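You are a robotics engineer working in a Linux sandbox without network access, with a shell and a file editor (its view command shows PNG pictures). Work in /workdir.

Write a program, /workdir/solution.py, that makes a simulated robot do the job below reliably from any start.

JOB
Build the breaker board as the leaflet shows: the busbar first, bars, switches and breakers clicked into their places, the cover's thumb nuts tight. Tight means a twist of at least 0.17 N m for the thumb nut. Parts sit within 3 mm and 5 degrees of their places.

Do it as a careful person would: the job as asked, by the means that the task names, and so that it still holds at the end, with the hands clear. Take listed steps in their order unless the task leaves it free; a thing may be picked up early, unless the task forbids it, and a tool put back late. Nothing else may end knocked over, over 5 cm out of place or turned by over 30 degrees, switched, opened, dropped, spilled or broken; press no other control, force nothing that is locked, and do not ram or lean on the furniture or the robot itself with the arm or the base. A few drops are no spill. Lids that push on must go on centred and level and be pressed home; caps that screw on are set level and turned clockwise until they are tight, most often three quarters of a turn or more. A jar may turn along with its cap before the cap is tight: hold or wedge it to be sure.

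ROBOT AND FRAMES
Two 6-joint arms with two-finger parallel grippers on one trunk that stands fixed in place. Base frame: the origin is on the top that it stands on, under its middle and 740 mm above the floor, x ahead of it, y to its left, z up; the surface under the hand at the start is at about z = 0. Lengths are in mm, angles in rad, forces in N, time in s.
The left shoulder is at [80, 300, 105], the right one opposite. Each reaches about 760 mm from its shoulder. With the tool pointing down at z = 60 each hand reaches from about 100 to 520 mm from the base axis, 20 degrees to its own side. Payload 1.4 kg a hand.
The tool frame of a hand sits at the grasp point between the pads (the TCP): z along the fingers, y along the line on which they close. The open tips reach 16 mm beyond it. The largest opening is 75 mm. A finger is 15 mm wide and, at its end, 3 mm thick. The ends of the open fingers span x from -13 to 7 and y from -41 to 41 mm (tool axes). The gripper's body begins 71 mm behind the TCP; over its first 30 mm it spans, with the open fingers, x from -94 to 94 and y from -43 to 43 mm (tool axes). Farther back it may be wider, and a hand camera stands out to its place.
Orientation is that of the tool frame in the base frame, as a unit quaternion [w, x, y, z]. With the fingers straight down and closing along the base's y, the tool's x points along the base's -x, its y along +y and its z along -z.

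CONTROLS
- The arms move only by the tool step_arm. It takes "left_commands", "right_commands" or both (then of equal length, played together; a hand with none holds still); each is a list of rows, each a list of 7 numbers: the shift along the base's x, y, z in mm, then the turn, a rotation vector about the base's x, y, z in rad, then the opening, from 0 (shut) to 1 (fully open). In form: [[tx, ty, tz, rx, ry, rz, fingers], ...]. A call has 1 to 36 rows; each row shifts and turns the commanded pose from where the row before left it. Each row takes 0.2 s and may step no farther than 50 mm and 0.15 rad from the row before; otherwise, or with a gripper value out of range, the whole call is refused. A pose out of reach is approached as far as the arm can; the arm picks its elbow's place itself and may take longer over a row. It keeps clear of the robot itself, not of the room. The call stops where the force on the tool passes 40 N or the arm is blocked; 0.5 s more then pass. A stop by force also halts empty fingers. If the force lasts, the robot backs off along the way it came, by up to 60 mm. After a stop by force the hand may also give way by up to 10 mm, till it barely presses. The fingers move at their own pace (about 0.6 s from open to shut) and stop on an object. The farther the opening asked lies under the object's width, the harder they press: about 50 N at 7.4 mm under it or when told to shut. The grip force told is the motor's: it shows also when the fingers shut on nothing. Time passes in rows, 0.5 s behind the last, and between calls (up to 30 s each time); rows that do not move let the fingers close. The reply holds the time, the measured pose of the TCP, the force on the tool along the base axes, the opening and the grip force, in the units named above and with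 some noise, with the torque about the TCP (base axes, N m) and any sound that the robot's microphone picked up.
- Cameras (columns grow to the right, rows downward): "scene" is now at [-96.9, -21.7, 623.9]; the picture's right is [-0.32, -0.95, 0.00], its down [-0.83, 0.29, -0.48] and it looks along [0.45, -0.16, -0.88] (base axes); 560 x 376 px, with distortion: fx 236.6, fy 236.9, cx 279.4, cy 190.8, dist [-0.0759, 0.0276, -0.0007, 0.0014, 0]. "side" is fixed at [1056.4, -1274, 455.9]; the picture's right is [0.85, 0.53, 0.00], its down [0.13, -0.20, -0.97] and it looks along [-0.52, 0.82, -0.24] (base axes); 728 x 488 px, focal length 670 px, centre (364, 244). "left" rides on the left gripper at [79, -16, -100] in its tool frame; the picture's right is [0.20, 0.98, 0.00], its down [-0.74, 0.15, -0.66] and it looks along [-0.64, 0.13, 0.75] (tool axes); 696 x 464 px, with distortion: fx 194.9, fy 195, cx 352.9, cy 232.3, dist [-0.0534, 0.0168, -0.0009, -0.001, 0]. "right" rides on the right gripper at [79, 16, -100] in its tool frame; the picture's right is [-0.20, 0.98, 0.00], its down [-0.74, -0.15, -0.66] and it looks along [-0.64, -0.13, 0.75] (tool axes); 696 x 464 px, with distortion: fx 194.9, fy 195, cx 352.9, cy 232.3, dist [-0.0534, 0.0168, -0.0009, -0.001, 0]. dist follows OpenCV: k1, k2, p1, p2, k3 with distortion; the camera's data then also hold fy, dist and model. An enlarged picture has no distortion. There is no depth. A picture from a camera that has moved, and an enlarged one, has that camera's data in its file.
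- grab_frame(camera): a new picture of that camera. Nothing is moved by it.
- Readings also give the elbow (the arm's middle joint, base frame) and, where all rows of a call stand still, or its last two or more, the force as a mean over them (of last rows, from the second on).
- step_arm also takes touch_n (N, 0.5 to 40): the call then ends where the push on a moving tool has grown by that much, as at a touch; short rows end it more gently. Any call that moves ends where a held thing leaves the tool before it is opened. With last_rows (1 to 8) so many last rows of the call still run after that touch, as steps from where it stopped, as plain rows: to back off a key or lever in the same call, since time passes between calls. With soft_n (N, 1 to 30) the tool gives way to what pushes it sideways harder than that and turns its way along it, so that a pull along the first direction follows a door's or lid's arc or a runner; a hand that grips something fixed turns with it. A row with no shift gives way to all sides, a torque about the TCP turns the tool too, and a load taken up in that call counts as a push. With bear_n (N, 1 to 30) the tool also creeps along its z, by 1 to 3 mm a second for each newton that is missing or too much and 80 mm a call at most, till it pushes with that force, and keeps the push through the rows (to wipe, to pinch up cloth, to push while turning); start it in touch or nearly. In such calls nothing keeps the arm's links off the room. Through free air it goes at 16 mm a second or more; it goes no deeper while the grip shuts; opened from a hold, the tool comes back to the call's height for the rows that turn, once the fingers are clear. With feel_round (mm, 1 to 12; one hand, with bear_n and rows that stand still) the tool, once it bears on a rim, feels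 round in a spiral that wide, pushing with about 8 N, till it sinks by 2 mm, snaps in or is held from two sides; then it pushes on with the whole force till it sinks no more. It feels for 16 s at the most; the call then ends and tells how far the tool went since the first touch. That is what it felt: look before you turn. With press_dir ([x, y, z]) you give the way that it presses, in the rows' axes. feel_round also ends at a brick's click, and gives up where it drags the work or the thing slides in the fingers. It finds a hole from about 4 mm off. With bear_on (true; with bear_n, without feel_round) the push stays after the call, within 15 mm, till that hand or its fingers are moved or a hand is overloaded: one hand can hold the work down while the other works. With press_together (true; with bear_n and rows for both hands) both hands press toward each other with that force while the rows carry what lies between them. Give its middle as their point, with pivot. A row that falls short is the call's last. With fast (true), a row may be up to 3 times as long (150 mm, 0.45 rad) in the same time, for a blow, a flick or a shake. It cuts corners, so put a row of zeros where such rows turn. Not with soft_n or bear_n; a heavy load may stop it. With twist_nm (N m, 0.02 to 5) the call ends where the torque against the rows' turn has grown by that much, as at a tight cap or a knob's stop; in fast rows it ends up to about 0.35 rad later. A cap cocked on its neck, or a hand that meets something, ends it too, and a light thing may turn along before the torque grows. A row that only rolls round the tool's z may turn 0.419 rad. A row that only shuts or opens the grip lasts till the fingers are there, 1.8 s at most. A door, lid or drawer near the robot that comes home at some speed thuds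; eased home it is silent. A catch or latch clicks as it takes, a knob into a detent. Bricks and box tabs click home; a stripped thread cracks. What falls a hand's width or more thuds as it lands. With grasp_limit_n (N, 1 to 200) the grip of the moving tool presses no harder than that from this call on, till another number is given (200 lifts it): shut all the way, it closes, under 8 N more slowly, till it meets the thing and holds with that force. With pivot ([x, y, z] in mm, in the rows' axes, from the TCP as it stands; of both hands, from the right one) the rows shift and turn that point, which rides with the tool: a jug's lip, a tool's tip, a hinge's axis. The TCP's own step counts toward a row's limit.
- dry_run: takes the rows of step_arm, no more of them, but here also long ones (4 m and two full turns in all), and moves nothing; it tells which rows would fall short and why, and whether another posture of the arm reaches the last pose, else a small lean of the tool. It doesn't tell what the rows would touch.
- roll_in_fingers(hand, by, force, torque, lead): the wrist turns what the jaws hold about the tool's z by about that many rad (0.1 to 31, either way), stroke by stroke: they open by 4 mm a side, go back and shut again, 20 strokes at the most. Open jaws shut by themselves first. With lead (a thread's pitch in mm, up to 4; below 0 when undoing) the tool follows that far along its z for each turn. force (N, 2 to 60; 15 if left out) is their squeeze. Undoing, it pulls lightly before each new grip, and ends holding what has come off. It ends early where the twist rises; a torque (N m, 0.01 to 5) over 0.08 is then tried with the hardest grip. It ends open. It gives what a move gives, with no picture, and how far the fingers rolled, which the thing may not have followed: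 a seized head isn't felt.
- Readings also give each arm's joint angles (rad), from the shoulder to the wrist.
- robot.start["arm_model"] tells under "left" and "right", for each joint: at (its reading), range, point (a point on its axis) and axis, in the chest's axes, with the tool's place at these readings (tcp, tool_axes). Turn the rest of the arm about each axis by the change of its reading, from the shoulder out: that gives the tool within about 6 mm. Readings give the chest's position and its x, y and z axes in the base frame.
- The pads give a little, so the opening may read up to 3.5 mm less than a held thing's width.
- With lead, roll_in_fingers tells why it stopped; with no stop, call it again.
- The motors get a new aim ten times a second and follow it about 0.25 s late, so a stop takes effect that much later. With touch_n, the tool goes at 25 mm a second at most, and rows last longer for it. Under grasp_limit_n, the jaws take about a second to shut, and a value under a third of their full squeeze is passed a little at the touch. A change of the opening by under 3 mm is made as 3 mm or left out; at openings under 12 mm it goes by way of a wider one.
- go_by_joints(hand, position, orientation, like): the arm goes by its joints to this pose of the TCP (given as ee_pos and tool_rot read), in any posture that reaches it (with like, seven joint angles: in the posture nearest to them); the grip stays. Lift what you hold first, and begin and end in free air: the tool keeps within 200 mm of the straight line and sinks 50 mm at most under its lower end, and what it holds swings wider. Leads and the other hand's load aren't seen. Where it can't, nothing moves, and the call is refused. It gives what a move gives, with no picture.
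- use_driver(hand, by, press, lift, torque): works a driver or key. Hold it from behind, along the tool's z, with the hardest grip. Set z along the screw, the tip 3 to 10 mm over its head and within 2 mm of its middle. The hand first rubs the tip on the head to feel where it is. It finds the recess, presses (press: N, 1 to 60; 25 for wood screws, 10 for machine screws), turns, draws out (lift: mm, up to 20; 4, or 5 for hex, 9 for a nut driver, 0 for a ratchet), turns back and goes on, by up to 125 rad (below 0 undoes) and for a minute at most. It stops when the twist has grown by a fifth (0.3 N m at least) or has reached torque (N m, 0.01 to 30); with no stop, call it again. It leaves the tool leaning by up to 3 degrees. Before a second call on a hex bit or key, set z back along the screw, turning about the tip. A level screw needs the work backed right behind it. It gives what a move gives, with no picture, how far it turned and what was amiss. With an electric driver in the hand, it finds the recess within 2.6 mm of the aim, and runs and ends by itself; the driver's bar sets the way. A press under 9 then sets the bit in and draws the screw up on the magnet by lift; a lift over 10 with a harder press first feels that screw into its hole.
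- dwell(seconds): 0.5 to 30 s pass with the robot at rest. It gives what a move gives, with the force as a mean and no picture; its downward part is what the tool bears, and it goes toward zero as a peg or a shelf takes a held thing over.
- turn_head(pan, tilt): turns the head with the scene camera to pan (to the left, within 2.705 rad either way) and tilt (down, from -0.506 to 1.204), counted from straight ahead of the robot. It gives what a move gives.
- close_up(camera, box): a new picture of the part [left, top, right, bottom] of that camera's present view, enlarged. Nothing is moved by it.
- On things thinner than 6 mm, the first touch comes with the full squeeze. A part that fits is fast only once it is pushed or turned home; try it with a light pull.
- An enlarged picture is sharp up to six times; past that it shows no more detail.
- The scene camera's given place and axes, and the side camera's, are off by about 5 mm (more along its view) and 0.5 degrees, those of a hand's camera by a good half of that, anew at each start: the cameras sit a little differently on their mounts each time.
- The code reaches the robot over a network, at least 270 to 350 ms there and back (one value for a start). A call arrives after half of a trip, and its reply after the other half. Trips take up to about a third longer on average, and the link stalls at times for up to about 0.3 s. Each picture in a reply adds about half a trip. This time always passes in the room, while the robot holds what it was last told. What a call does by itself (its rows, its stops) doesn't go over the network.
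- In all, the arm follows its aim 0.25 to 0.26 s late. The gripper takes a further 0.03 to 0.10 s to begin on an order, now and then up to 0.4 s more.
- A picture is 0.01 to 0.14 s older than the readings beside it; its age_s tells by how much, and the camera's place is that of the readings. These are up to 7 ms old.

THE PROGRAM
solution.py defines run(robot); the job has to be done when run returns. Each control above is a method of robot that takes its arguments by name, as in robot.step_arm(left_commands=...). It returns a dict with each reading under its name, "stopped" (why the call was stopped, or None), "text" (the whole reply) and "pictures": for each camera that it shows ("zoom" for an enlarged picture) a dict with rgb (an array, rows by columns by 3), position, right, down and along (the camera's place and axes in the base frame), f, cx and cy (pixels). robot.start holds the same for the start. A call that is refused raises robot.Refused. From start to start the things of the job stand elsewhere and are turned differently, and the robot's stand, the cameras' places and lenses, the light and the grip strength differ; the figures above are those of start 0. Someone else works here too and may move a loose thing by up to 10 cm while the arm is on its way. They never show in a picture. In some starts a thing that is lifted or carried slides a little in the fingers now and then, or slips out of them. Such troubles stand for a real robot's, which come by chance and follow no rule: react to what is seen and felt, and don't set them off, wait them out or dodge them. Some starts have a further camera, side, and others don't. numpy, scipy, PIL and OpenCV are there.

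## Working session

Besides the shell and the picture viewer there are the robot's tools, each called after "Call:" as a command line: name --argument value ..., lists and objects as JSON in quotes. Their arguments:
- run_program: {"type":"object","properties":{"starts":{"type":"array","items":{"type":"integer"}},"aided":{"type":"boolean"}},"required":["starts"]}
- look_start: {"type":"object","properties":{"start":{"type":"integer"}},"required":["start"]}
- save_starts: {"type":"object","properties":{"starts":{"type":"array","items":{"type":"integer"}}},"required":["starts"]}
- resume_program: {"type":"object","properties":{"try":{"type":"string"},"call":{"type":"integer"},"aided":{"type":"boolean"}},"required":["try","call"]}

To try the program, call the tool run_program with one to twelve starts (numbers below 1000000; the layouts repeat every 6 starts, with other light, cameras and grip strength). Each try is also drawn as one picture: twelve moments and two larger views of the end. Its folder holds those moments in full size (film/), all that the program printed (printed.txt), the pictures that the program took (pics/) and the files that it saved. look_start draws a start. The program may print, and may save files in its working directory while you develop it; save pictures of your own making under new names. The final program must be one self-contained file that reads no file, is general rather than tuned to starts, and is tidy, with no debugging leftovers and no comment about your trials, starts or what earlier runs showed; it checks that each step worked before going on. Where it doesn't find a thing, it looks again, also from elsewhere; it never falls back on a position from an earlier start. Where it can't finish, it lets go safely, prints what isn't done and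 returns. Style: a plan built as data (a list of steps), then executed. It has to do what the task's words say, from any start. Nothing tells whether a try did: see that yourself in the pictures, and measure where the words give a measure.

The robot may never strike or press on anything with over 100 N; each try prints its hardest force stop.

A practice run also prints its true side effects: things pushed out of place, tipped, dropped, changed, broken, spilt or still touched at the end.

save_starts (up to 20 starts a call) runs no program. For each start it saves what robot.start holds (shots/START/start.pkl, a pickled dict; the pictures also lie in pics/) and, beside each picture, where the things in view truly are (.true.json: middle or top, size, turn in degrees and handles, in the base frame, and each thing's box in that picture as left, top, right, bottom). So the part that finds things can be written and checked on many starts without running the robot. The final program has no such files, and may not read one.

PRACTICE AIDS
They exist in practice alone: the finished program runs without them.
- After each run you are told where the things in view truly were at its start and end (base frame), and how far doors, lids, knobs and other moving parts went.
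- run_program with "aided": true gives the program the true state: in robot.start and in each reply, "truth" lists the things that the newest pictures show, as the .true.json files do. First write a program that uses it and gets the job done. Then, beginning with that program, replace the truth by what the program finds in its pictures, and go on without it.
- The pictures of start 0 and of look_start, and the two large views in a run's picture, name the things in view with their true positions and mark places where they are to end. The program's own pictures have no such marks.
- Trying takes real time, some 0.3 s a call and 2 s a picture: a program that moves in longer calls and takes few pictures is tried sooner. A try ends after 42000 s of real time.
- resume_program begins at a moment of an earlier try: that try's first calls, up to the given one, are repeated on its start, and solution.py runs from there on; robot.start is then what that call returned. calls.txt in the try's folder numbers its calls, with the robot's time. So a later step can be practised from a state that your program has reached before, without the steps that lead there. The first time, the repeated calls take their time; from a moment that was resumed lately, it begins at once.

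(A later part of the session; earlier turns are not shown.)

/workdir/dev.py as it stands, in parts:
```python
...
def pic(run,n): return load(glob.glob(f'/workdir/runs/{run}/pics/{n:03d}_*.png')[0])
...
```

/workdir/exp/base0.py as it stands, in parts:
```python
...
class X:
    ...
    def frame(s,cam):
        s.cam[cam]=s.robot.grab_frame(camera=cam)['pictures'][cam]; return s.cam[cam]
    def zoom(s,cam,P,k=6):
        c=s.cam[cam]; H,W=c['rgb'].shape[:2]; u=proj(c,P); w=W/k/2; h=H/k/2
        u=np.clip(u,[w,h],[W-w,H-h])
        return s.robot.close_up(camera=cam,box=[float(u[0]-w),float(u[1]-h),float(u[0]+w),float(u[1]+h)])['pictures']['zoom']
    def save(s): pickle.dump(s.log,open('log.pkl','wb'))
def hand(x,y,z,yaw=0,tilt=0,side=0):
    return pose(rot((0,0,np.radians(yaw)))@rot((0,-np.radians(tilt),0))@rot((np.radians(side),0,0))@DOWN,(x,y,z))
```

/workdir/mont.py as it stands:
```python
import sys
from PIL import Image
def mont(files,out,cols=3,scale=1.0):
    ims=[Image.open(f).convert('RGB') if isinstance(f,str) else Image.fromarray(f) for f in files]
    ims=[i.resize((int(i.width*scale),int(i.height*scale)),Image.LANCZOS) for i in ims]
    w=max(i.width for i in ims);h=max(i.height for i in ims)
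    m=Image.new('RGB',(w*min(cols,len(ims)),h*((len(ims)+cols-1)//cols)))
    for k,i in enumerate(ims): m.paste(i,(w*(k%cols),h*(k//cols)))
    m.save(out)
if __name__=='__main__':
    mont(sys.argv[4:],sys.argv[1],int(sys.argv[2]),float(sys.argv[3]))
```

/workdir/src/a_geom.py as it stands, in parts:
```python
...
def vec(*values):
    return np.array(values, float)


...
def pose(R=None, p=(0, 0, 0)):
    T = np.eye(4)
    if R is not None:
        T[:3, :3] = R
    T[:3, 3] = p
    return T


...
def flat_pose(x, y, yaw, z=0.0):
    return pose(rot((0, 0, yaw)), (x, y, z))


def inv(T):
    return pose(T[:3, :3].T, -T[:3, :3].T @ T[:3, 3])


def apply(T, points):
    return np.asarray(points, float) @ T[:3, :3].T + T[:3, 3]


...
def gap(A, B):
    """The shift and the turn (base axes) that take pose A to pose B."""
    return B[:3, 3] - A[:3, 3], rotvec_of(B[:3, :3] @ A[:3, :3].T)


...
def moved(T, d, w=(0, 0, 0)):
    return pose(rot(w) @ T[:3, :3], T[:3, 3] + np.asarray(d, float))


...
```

View /workdir/pics/m.png

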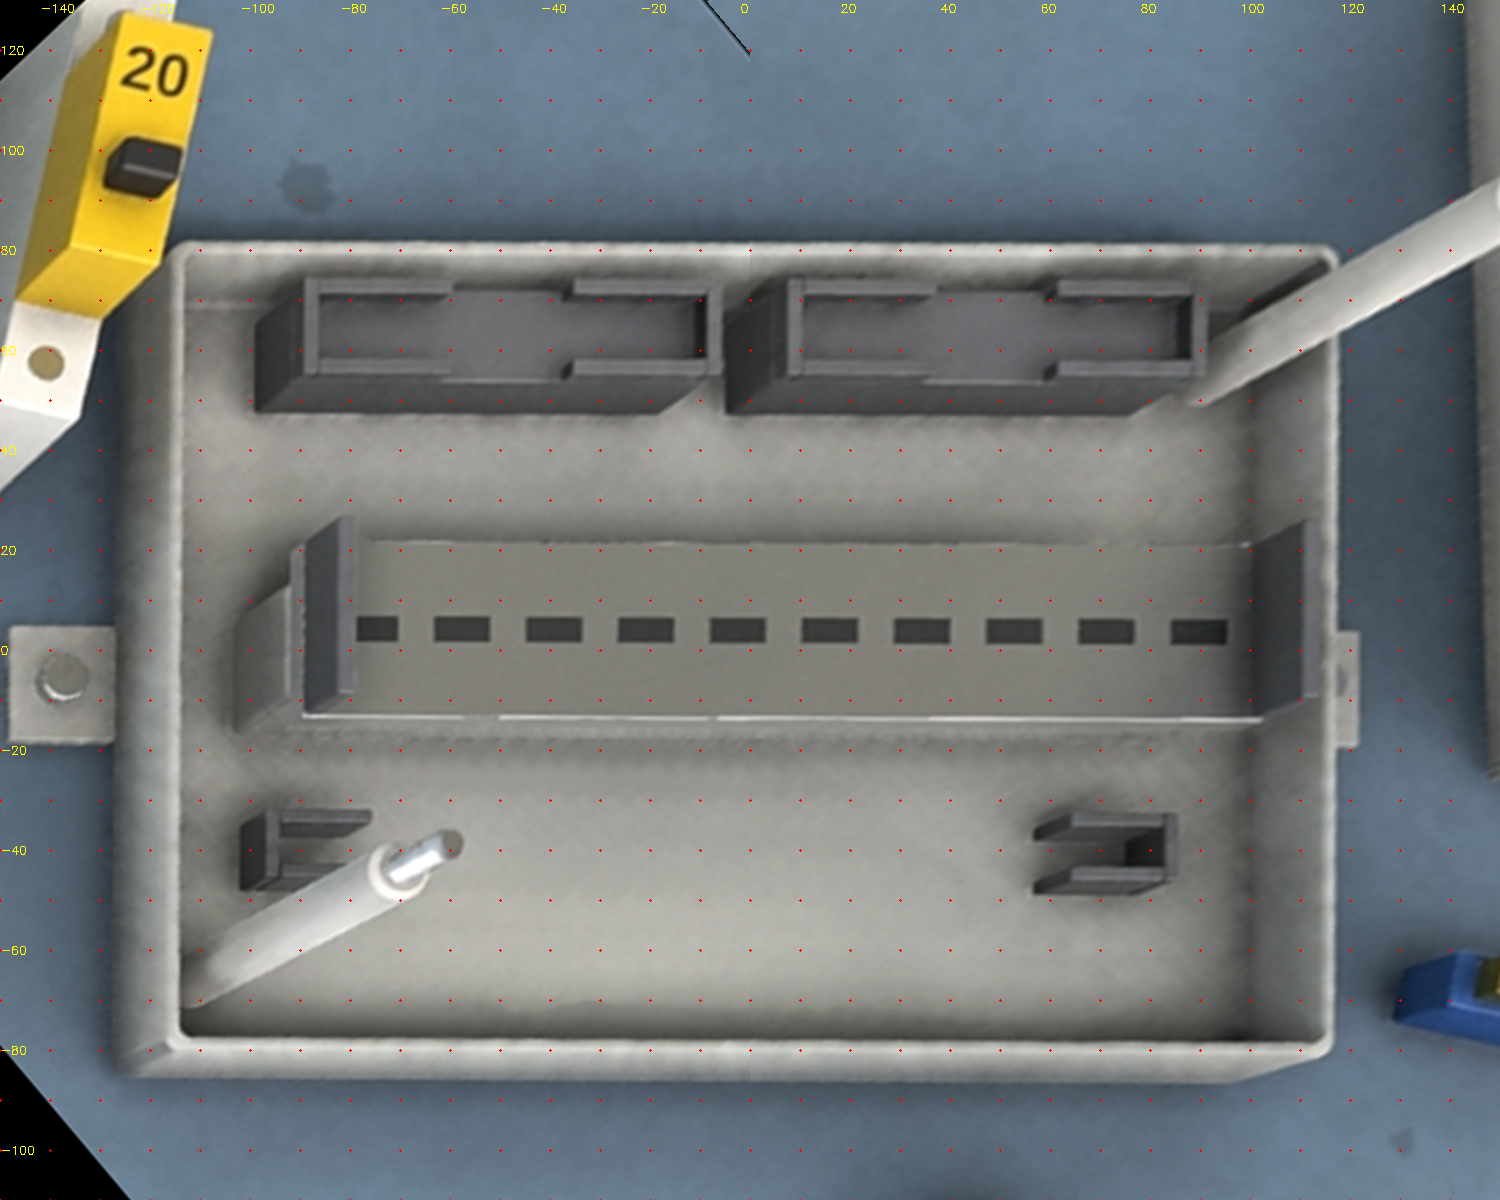

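```bash
cd /workdir; cat > src/b_shape.py <<'E'


# ---------------------------------------------------------------- shapes

TABLE = (100, 125, 150)


def box(x, y, z, colour, bevel=0.0):
    """A block by its spans along x, y and z; a single number is a half width."""
    spans = [(-s, s) if np.isscalar(s) else sorted(s) for s in (x, y, z)]
    return ('box', np.array(spans, float).T, colour, bevel)


def rod(x, y, radius, z, colour, bevel=0.0):
    """An upright cylinder."""
    return ('rod', vec(x, y, radius, *z), colour, bevel)


class Shape:
    """A rigid thing made of blocks and cylinders, with points along all of its edges."""

    def __init__(self, solids, spacing):
        boxes = [s for s in solids if s[0] == 'box']
        rods = [s for s in solids if s[0] == 'rod']
        self.boxes = np.array([s[1] for s in boxes]).reshape(-1, 2, 3)
        self.rods = np.array([s[1] for s in rods]).reshape(-1, 5)
        self.colours = np.array([s[2] for s in boxes + rods], float)
        self.spacing = spacing
        rows = [self.box_edges(s[1], s[3]) for s in boxes] + [self.rod_edges(s[1], s[3]) for s in rods]
        self.edges = np.concatenate(rows)
        self.low, self.high = self.edges[:, :3].min(0), self.edges[:, :3].max(0)
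        self.middle = (self.low + self.high) / 2
        self.radius = np.linalg.norm(self.high - self.low) / 2

    def shares(self, length):
        n = max(1, round(length / self.spacing))
        return (np.arange(n) + 0.5) / n

    def box_edges(self, span, bevel):
        """Rows of point, direction, the normals of the two faces, and bevel."""
        rows, eye = [], np.eye(3)
        for a in range(3):
            b, c = (a + 1) % 3, (a + 2) % 3
            length = span[1, a] - span[0, a]
            if length < 1.5:
                continue
            for i, j in ((0, 0), (0, 1), (1, 0), (1, 1)):
                for share in self.shares(length):
                    p = eye[a] * (span[0, a] + share * length) + eye[b] * span[i, b] + eye[c] * span[j, c]
                    rows.append([*p, *eye[a], *eye[b] * (2 * i - 1), *eye[c] * (2 * j - 1), bevel])
        return np.array(rows)

    def rod_edges(self, spec, bevel):
        x, y, radius, low, high = spec
        rows = []
        for angle in self.shares(max(math.tau * radius, 8 * self.spacing)) * math.tau:
            c, s = math.cos(angle), math.sin(angle)
            for z, up in ((low, -1), (high, 1)):
                rows.append([x + radius * c, y + radius * s, z, -s, c, 0, c, s, 0, 0, 0, up, bevel])
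        return np.array(rows)

    def outline(self, eye):
        """Points and directions of the edges that face an eye at this place."""
        p, along, n1, n2, bevel = np.split(self.edges, [3, 6, 9, 12], axis=1)
        sight = eye - p
        f1, f2 = (sight * n1).sum(1, keepdims=True), (sight * n2).sum(1, keepdims=True)
        out = np.where((f1 > 0) & (f2 > 0), n1 + n2, np.abs(f2) * n1 + np.abs(f1) * n2)
        out /= np.linalg.norm(out, axis=1, keepdims=True) + 1e-9
        facing = ((f1 > 0) | (f2 > 0))[:, 0]
        points, directions = [(p + bevel * (out - n1 - n2))[facing]], [along[facing]]
        for x, y, radius, low, high in self.rods:
            if high - low > 2.5:
                z = low + (high - low) * self.shares(high - low)
                toward = math.atan2(eye[1] - y, eye[0] - x)
                spread = math.acos(min(1.0, radius / math.hypot(eye[0] - x, eye[1] - y)))
                for a in (toward + spread, toward - spread):
                    points.append(np.column_stack([0 * z + x + radius * math.cos(a), 0 * z + y + radius * math.sin(a), z]))
                    directions.append(np.tile([0, 0, 1.0], (len(z), 1)))
        return np.concatenate(points), np.concatenate(directions)

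    def cast(self, eye, rays):
        """For each ray: how far it goes, and the colour and the normal that it meets."""
        rays = np.where(np.abs(rays) < 1e-9, 1e-9, rays)
        reach, which = np.full(len(rays), np.inf), np.zeros(len(rays), int)
        normal = np.zeros((len(rays), 3))
        if len(self.boxes):
            a, b = ((self.boxes[None, :, k] - eye) / rays[:, None] for k in (0, 1))
            entry = np.minimum(a, b)
            near, far = entry.max(2), np.maximum(a, b).min(2)
            near[(near > far) | (near < 0)] = np.inf
            which, rows = near.argmin(1), np.arange(len(rays))
            reach = near[rows, which]
            face = entry[rows, which].argmax(1)
            normal[rows, face] = -np.sign(rays[rows, face])
        for k, (x, y, radius, low, high) in enumerate(self.rods):
            off = eye[:2] - (x, y)
            a, b = (rays[:, :2] ** 2).sum(1), rays[:, :2] @ off
            square = b * b - a * (off @ off - radius ** 2)
            root = np.sqrt(np.maximum(square, 0))
            z0, z1 = (low - eye[2]) / rays[:, 2], (high - eye[2]) / rays[:, 2]
            wall, cap = (-b - root) / a, np.minimum(z0, z1)
            near = np.maximum(wall, cap)
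            hit = (square > 0) & (near > 0) & (near < reach) & (near < np.minimum((-b + root) / a, np.maximum(z0, z1)))
            reach[hit], which[hit] = near[hit], len(self.boxes) + k
            on_cap = (cap > wall)[hit, None]
            side = np.column_stack([(off + rays[hit, :2] * near[hit, None]) / radius, 0 * near[hit]])
            normal[hit] = np.where(on_cap, -np.sign(rays[hit, 2:]) * vec(0, 0, 1), side)
        return reach, self.colours[which], normal


def cast(bodies, eye, rays):
    """Distance, shaded colour, normal and body (-1: the table) that each ray meets."""
    reach = np.where(rays[:, 2] < -1e-3, -eye[2] / np.minimum(rays[:, 2], -1e-3), 5000.0)
    colour = np.tile(vec(*TABLE), (len(rays), 1))
    normal = np.tile(vec(0, 0, 1), (len(rays), 1))
    owner = np.full(len(rays), -1)
    for k, (shape, T) in enumerate(bodies):
        to_middle = apply(T, shape.middle) - eye
        near = np.flatnonzero(to_middle @ to_middle - (rays @ to_middle) ** 2 < shape.radius ** 2)
        if len(near):
            t, c, n = shape.cast(apply(inv(T), eye), rays[near] @ T[:3, :3])
            hit = t < reach[near]
            i = near[hit]
            reach[i], colour[i], normal[i], owner[i] = t[hit], c[hit], n[hit] @ T[:3, :3].T, k
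    return reach, colour * (0.72 + 0.28 * normal[:, 2:]), normal, owner
E
cat > src/d_view.py <<'E'


# ---------------------------------------------------------------- pictures

class View:
    """A picture with its camera; the pose T may be a better one than the camera tells."""

    def __init__(self, picture, T=None):
        self.rgb = picture['rgb']
        self.height, self.width = self.rgb.shape[:2]
        self.focal = vec(picture['f'], picture.get('fy', picture['f']))
        self.centre = vec(picture['cx'], picture['cy']) - 0.5
        self.dist = np.array(picture.get('dist', np.zeros(5)), float)
        u, _, vt = np.linalg.svd(np.array([picture[k] for k in ('right', 'down', 'along')]).T)
        self.told = pose(u @ vt, picture['position'])
        self.T = self.told if T is None else T
        self.smooth = cv2.GaussianBlur(self.rgb.astype(np.float32), (0, 0), 0.7)
        self.hidden = np.zeros((self.height, self.width), np.uint8)

    def project(self, points):
        p = apply(inv(self.T), points)
        z = np.maximum(p[..., 2], 1e-3)
        x, y = p[..., 0] / z, p[..., 1] / z
        if self.dist.any():
            k1, k2, p1, p2, k3 = self.dist
            r2 = np.minimum(x * x + y * y, 6.0)
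            radial = 1 + r2 * (k1 + r2 * (k2 + r2 * k3))
            x, y = (x * radial + 2 * p1 * x * y + p2 * (r2 + 2 * x * x),
                    y * radial + 2 * p2 * x * y + p1 * (r2 + 2 * y * y))
        return np.stack([x, y], -1) * self.focal + self.centre

    def inside(self, pixels, margin=2):
        ok = (pixels >= margin).all(-1) & (pixels < (self.width - 1 - margin, self.height - 1 - margin)).all(-1)
        at = np.where(ok[..., None], pixels, 0).round().astype(int)
        return ok & (self.hidden[at[..., 1], at[..., 0]] == 0)

    def sample(self, pixels, image=None):
        at = pixels.astype(np.float32)
        return cv2.remap(self.smooth if image is None else image, at[..., 0], at[..., 1],
                         cv2.INTER_LINEAR, borderMode=cv2.BORDER_REPLICATE)


class Edges:
    """The edges of one body that a view should show, with the colours expected on both sides."""

    def __init__(self, view, shape, T, others=(), most=900):
        eye = view.T[:3, 3]
        local, along = shape.outline(apply(inv(T), eye))
        index = np.flatnonzero(view.inside(view.project(apply(T, local))))
        index = index[::len(index) // (3 * most) + 1]
        points, along = apply(T, local[index]), along[index] @ T[:3, :3].T
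        sight = points - eye
        far = np.linalg.norm(sight, axis=1)
        across = np.cross(sight / far[:, None], along)
        slant = np.linalg.norm(across, axis=1)
        across /= slant[:, None] + 1e-9
        spread = np.maximum(0.6, far / view.focal[0])
        sides = []
        for sign in (-1, 1):
            rays = sight + across * (sign * spread)[:, None]
            sides.append(cast([(shape, T), *others], eye, rays / np.linalg.norm(rays, axis=1, keepdims=True)))
        (t0, c0, n0, o0), (t1, c1, n1, o1) = sides
        seen = (np.minimum(t0, t1) > far - 1 - 4 * spread) & ((o0 == 0) | (o1 == 0)) & (slant > 0.25)
        seen &= np.minimum(t0, t1) < far + 1 + 6 * spread
        step = (c1 - c0) / (c1 + c0 + 60).mean(1, keepdims=True)
        contrast = np.linalg.norm(step, axis=1)
        keep = np.flatnonzero(seen & (contrast > 0.07))
        keep = keep[::len(keep) // most + 1]
        self.view, self.index, self.local = view, index[keep], local[index[keep]]
        self.sides = np.stack([c0[keep], c1[keep]], 1)
        self.step = step[keep] / contrast[keep, None]
        self.weight = np.minimum(1.0, contrast[keep] / 0.25)
        self.pixels = view.project(points[keep])
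        tangent = view.project(points[keep] + 0.1 * along[keep]) - self.pixels
        tangent /= np.linalg.norm(tangent, axis=1, keepdims=True)
        self.normal = tangent[:, ::-1] * (1, -1)
        sideways = ((view.project(points[keep] + 0.1 * across[keep]) - self.pixels) * self.normal).sum(1)
        self.normal *= np.sign(sideways)[:, None]
        self.scale = np.abs(sideways) / 0.1

    def __len__(self):
        return len(self.local)

    def candidates(self, reach, count=4):
        """Across each edge, the offsets (pixels) and merits of the likeliest steps in colour."""
        offsets = np.arange(-reach - 3, reach + 4, dtype=float)
        line = self.pixels[:, None] + offsets[None, :, None] * self.normal[:, None]
        tangent = self.normal[:, None, ::-1] * (1, -1)
        profile = sum(self.view.sample(line + k * tangent) for k in (-1.5, 0, 1.5)) / 3
        slope = ((profile[:, 2:] - profile[:, :-2]) * self.step[:, None]).sum(2)
        left, mid, right = slope[:, 1:-3], slope[:, 2:-2], slope[:, 3:-1]
        before, after = profile[:, 1:-5], profile[:, 5:-1]
        strength = np.maximum(mid, 0) / ((before + after).mean(2) + 40)
        merit = strength ** 2 / (strength ** 2 + 0.05 ** 2)
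        merit *= np.exp(-0.5 * (tint_gap(before, self.sides[:, :1]) + tint_gap(after, self.sides[:, 1:])) / 0.35 ** 2)
        merit *= (mid > left) & (mid >= right) & self.view.inside(line[:, 3:-3])
        place = offsets[3:-3] + 0.5 * (left - right) / np.minimum(left - 2 * mid + right, -1e-6)
        best = np.argsort(-merit, axis=1)[:, :count]
        merit = np.take_along_axis(merit, best, 1)
        return np.where(merit > 0, np.take_along_axis(place, best, 1), 0), merit

    def jacobian(self, T, about):
        """Pixels across each edge for a shift, and for a turn about a point (base axes)."""
        points = apply(T, self.local)
        here = self.view.project(points)
        rate = np.stack([((self.view.project(points + d) - here) * self.normal).sum(1) / 0.01
                         for d in 0.01 * np.eye(3)], 1)
        return np.hstack([rate, np.cross(points - about, rate)])

    def offset(self, T):
        return ((self.view.project(apply(T, self.local)) - self.pixels) * self.normal).sum(1)


def tint(colours):
    logs = np.log(colours + 25.0)
    return logs - logs.mean(-1, keepdims=True)


def tint_gap(a, b):
    return ((tint(a) - tint(b)) ** 2).sum(-1)


def skew(v):
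    return np.array([[0, -v[2], v[1]], [v[2], 0, -v[0]], [-v[1], v[0], 0]])


def doubt(shifts, turns, pivot=(0, 0, 0)):
    """Covariance of a pose from spreads in mm and degrees; it turns about a point this far off."""
    spread = np.diag(np.concatenate([np.ones(3) * shifts, np.radians(np.ones(3) * turns)]))
    spread[:3, 3:] = skew(pivot) @ spread[3:, 3:]
    return spread @ spread.T


class Fit:
    def __init__(self, T, cov, score, count):
        self.T, self.cov, self.score, self.count = T, cov, score, count


def fit_pose(views, shape, prior, cov, others=(), start=None, reaches=(14, 7, 4), most=900):
    """Moves a shape from its likely pose till its edges lie on those in the views."""
    T = prior if start is None else start
    stiff = np.linalg.inv(cov)
    total, score, count = stiff, 0.0, 0
    for reach in reaches:
        sets = [e for e in (Edges(v, shape, T, others, most) for v in views) if len(e) > 3]
        if not sets:
            return Fit(T, cov, 0.0, 0)
        found = [e.candidates(reach) for e in sets]
        place, merit = (np.concatenate([f[k] for f in found]) for k in (0, 1))
        weight = np.concatenate([e.weight for e in sets])
        floor = np.concatenate([np.hypot(0.45, 0.15 * e.scale) for e in sets])
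        J = np.concatenate([e.jacobian(T, T[:3, 3]) for e in sets])
        for width in np.geomspace(reach / 2, reach / 6, 6):
            sigma = np.maximum(width, floor)
            miss = place - np.concatenate([e.offset(T) for e in sets])[:, None]
            like = merit * np.exp(-0.5 * (miss / sigma[:, None]) ** 2)
            share = like / (like.sum(1, keepdims=True) + 0.1)
            w = weight * 0.15 / np.maximum(0.5 * sigma, floor) ** 2
            total = stiff + J.T @ (J * (w * share.sum(1))[:, None])
            pull = J.T @ (w * (share * miss).sum(1)) + stiff @ np.concatenate(gap(T, prior))
            step = np.linalg.solve(total, pull)
            T = moved(T, step[:3], step[3:])
        close = merit * np.exp(-0.5 * (miss / (2 * floor[:, None])) ** 2)
        score, count = float(close.max(1) @ weight / weight.sum()), len(weight)
    return Fit(T, np.linalg.inv(total), score, count)
E
cat > models_dev.py <<'E'
GREY=(170,170,165); DARK=(85,85,90); STEEL=(135,135,130); SLOT=(60,60,60); WHITE=(225,225,220); BLACK=(50,48,50)
BP=dict(L=116,W=81,H=20,t=2.5,fl=4,rz=29,rw=17.5,rl=93,pitch=18,sl=5.5,sw=2.5,es=90.3,et=3,ez=41,hx=48.5,hy=64.5,hl=41.5,hw=9.5,hz=20,hf=16,ht=3,hg=12,cy=-36,cw=6.8,ct=3,cx0=73,cx1=91.5,cz=12,px=104,py=64,pr=6,pz=72,sr=3,sz=87,tx=137,tw=12,tz=3,pw=12,rt=1.5)
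def board(p):
    class P: pass
    P.__dict__; P=type('P',(),p)
    s=[box(P.L,P.W,(0,P.fl),GREY),box(P.rl,P.rw,(P.rz-P.rt,P.rz),STEEL),box(P.rl,P.pw,(P.fl,P.rz-P.rt),GREY)]
    s+=[box(((k-4.5)*P.pitch-P.sl,(k-4.5)*P.pitch+P.sl),P.sw,(P.rz,P.rz+.05),SLOT) for k in range(10)]
    for a in(-1,1):
        s+=[box((a*P.L,a*(P.L-P.t)),P.W,(0,P.H),GREY,0.8),box(P.L,(a*P.W,a*(P.W-P.t)),(0,P.H),GREY,0.8),
            box((a*P.L,a*P.tx),P.tw,(0,P.tz),GREY),box((a*P.es,a*(P.es+P.et)),P.rw,(P.rz,P.ez),DARK),
            box((a*P.hx-P.hl,a*P.hx+P.hl),(P.hy-P.hw,P.hy+P.hw),(P.fl,P.hf),DARK),
            box((a*P.cx1,a*(P.cx1-P.ct)),(P.cy-P.cw,P.cy+P.cw),(P.fl,P.cz),DARK),
            rod(a*P.px,a*P.py,P.pr,(P.fl,P.pz),WHITE),rod(a*P.px,a*P.py,P.sr,(P.pz,P.sz),GREY)]
        for b in(-1,1):
            s+=[box((a*P.cx0,a*P.cx1),(P.cy+b*P.cw,P.cy+b*(P.cw-P.ct)),(P.fl,P.cz),DARK),
                box((a*P.hx+b*P.hl,a*P.hx+b*(P.hl-P.ht)),(P.hy-P.hw,P.hy+P.hw),(P.hf,P.hz),DARK)]
            for c in(-1,1):
                s+=[box((a*P.hx+b*P.hg,a*P.hx+b*P.hl),(P.hy+c*P.hw,P.hy+c*(P.hw-P.ht)),(P.hf,P.hz),DARK)]
    return s
E
cat >> dev.py <<'E'
for f in('b_shape','d_view'): exec(open(f'/workdir/src/{f}.py').read())
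def draw(view,items,others=(),k=2):
    im=cv2.resize(view.rgb,None,fx=k,fy=k,interpolation=cv2.INTER_CUBIC)
    for shape,T in items:
        e=Edges(view,shape,T,[o for o in list(items)+list(others) if o[1] is not T],most=3000)
        for u in e.pixels: cv2.circle(im,tuple(((u+.5)*k*16-8).astype(int)),12,(255,0,0),-1,cv2.LINE_AA,4)
    return im
E
cat > t.py <<'E'
from dev import *
import time
exec(open('models_dev.py').read())
S=Shape(board(BP),3); print(len(S.edges))
B=flat_pose(420.7,-152.8,np.radians(-44.5))
vs=[View(pic('005_start6',n)) for n in(3,4)]
t=time.time();f=fit_pose(vs,S,B,doubt(5,1));print(time.time()-t,f.score,f.count,f.T)
ims=[draw(vs[0],[(S,f.T)],k=1.5)]
B=f.T
for n in (15,22,29,36,60):
    v=View(pic('005_start6',n))
    f=fit_pose([v],S,B,doubt(10,4,v.T[:3,3]-B[:3,3]),reaches=(25,20,14,7,4)); 
    C=B@inv(f.T)@v.T
    d,w=gap(v.T,C);print(n,f.score,f.count,d,np.degrees(w))
    ims.append(draw(v,[(S,f.T)],k=1.2))
mont(ims,'pics/m.png',2)
E
python3 t.py
```

```text
3952
0.23152565956115723 0.5422865132459539 1306 [[   0.71    0.71    0.    417.51]
 [  -0.71    0.71    0.01 -151.95]
 [   0.01   -0.01    1.      3.8 ]
 [   0.      0.      0.      1.  ]]
15 0.5120969016754421 713 [-2.41 -3.19  5.46] [-0.75 -1.82  1.87]
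22 0.5636795184382378 554 [-2.53 -2.6   5.4 ] [-0.54 -1.71  1.98]
29 0.5361719078293664 574 [-9.43  9.74  6.91] [-0.56 -1.37  2.39]
36 0.4882828750317296 755 [ 6.24 -0.59  9.73] [ 0.06 -1.48  1.81]
60 0.38447343778925536 857 [-0.67  1.01  6.24] [ 0.07 -1.16  2.02]
```

View /workdir/pics/m.png

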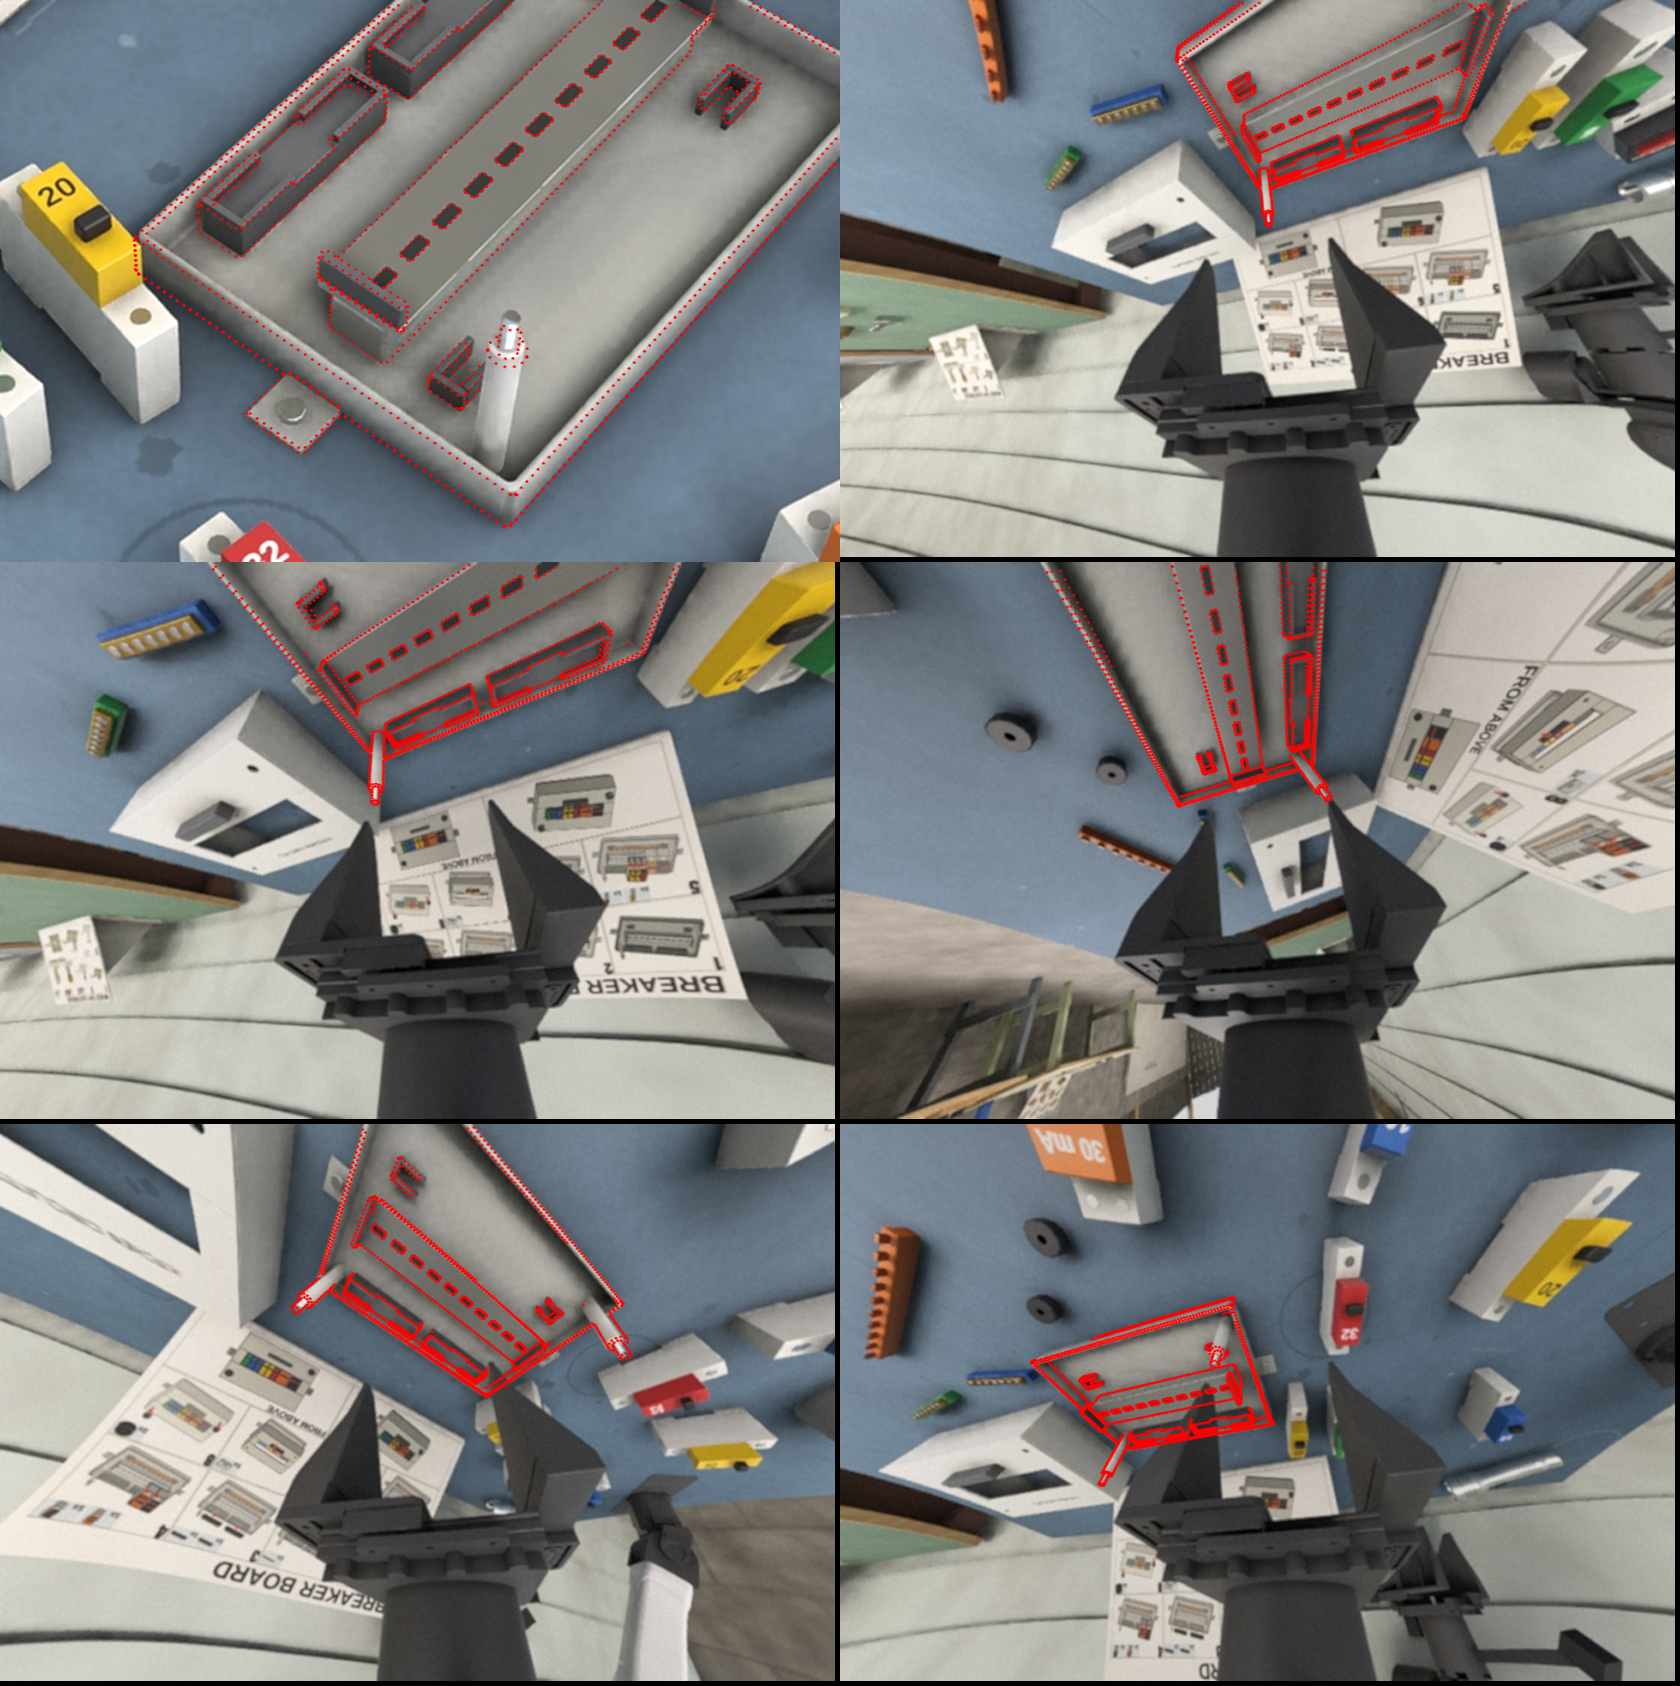

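```bash
cd /workdir; cat > exp/e2.py <<'E'
def run(robot):
    x=X(robot); h='right'
    B=flat_pose(420,-153,np.radians(-44.5))
    def go(G): x.go(h,G,n=2,verbose=False); x.frame(h)
    for G,Ps in [(hand(400,-200,130,45,0),[(-90,-40,20),(0,-36,0),(90,-36,10),(-50,60,20),(50,60,20),(-104,-64,70),(104,64,70)]),
                 (hand(430,-130,130,100,0,-15),[(90,-36,10),(50,60,20),(-50,60,20),(104,64,70),(-90,-36,10)]),
                 (hand(400,-130,135,-45,0,5),[(-80,-30,10),(-50,60,20),(50,60,20),(90,0,30),(104,64,70)]),
                 (hand(350,-120,140,-20,0),[(-104,-64,70),(-80,-30,10),(-50,60,20),(60,0,20)])]:
        go(G)
        for P in Ps: x.zoom(h,apply(B,P),3.5)
    for G in [hand(260,-90,130,-54,0),hand(260,-60,125,36,0),hand(230,-40,125,100,0,-5),hand(210,-100,110,-10,10)]:
        go(G); x.zoom(h,(219,-54,40),2.5)
    for G in [hand(260,-250,125,-66,0),hand(250,-210,125,24,0),hand(230,-200,120,90,0)]:
        go(G); x.zoom(h,(213,-238,40),2.2)
    for G in [hand(330,-290,120,0,0),hand(330,-290,70,0,0),hand(320,-290,60,-40,10)]:
        go(G); x.zoom(h,(300,-280,10),6)
    x.go(h,hand(380,-380,110,0,5),verbose=False)
    for G in [hand(430,-400,100,-21,5),hand(450,-370,100,60,10,-10),hand(430,-440,100,-80,5,10)]:
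        go(G); x.zoom(h,(405,-396,10),3);x.zoom(h,(470,-420,10),3); x.zoom(h,(491,-336,10),4)
    x.go(h,hand(480,-350,170,0,25),verbose=False)
    for G in [hand(560,-320,170,0,32),hand(610,-330,160,-20,45),hand(560,-230,180,-30,35,20),hand(560,-400,180,30,40,-15)]:
        go(G); x.zoom(h,(661,-305,60),2); x.zoom(h,(635,-333,75),4)
    x.save()
E
./mk src/a_geom.py exp/base0.py exp/e2.py
```

```text
(no output)
```

Call:
run_program --starts '[6]'

```text
start 6: the program ran to its end; ended at 124 s after 113 calls; force stops 0; side effects: none; picture: runs/006_start6/film.png
truly, at the start (base frame, mm): comb busbar middle [437.0, -408.0, 10.0], turned -21.0 degrees; breaker board cover middle [661.0, -305.0, 41.0], turned -43.0 degrees; blue neutral bar middle [491.0, -336.0, 10.0], turned -57.0 degrees; green earth bar middle [594.0, -419.0, 10.0], turned -34.0 degrees; black main switch middle [326.0, 147.0, 37.0], turned -11.0 degrees; orange safety switch middle [213.0, -238.0, 37.0], turned -66.0 degrees; red breaker middle [219.0, -54.0, 37.0], turned -54.0 degrees; yellow breaker middle [360.0, 1.0, 37.0], turned -58.0 degrees; yellow breaker middle [123.0, 44.0, 37.0], turned -71.0 degrees; blue breaker middle [126.0, -107.0, 37.0], turned -72.0 degrees; blue breaker middle [220.0, 194.0, 37.0], turned -43.0 degrees; green breaker middle [335.0, 50.0, 37.0], turned -49.0 degrees; thumb nut middle [300.0, -280.0, 9.0], turned -62.0 degrees; thumb nut middle [367.0, -284.0, 9.0], turned -48.0 degrees; torch middle [297.0, 410.0, 22.0], turned -25.0 degrees; leaflet middle [639.0, 34.0, 133.0], turned -44.0 degrees
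truly, at the end (base frame, mm): comb busbar middle [437.0, -408.0, 10.0], turned -21.0 degrees; breaker board cover middle [661.0, -305.0, 41.0], turned -43.0 degrees; blue neutral bar middle [491.0, -336.0, 10.0], turned -57.0 degrees; green earth bar middle [594.0, -419.0, 10.0], turned -34.0 degrees; black main switch middle [326.0, 147.0, 37.0], turned -11.0 degrees; orange safety switch middle [213.0, -238.0, 37.0], turned -66.0 degrees; red breaker middle [219.0, -54.0, 37.0], turned -54.0 degrees; yellow breaker middle [360.0, 1.0, 37.0], turned -58.0 degrees; yellow breaker middle [123.0, 44.0, 37.0], turned -71.0 degrees; blue breaker middle [126.0, -107.0, 37.0], turned -72.0 degrees; blue breaker middle [220.0, 194.0, 37.0], turned -43.0 degrees; green breaker middle [335.0, 50.0, 37.0], turned -49.0 degrees; thumb nut middle [334.0, -346.0, 9.0], turned -64.0 degrees; thumb nut middle [367.0, -284.0, 9.0], turned -48.0 degrees; torch middle [297.0, 410.0, 22.0], turned -25.0 degrees; leaflet middle [639.0, 34.0, 133.0], turned -44.0 degrees
```

```bash
cd /workdir; d=$(ls -d runs/*|tail -1); echo $d; ls $d/pics | grep png | sed 's/.png//;s/_zoom/z/'| tr '\n' ' '
```

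```text
runs/006_start6
000_left 000_right 000_scene 000_side 003_right 004z 005z 006z 008z 009z 010z 011z 015_right 016z 017z 018z 019z 020z 024_right 025z 026z 027z 028z 029z 033_right 034z 035z 036z 037z 041_right 042z 046_right 047z 051_right 052z 056_right 057z 061_right 062z 066_right 067z 071_right 072z 076_right 077z 080_right 081z 085_right 086z 091_right 092z 093z 094z 098_right 099z 100z 101z 105_right 106z 107z 108z 113_right 114z 115z 119_right 120z 121z 124_right 126z 127z 130_right 131z 132z 
```

```bash
cd /workdir; p=runs/006_start6/pics; python3 mont.py pics/m.png 4 0.62 $p/{042,047,052,057,062,067,072,077,081,086,092,099,100,101,106,115,121,127,131,132}_zoom.png
```

```text
(no output)
```

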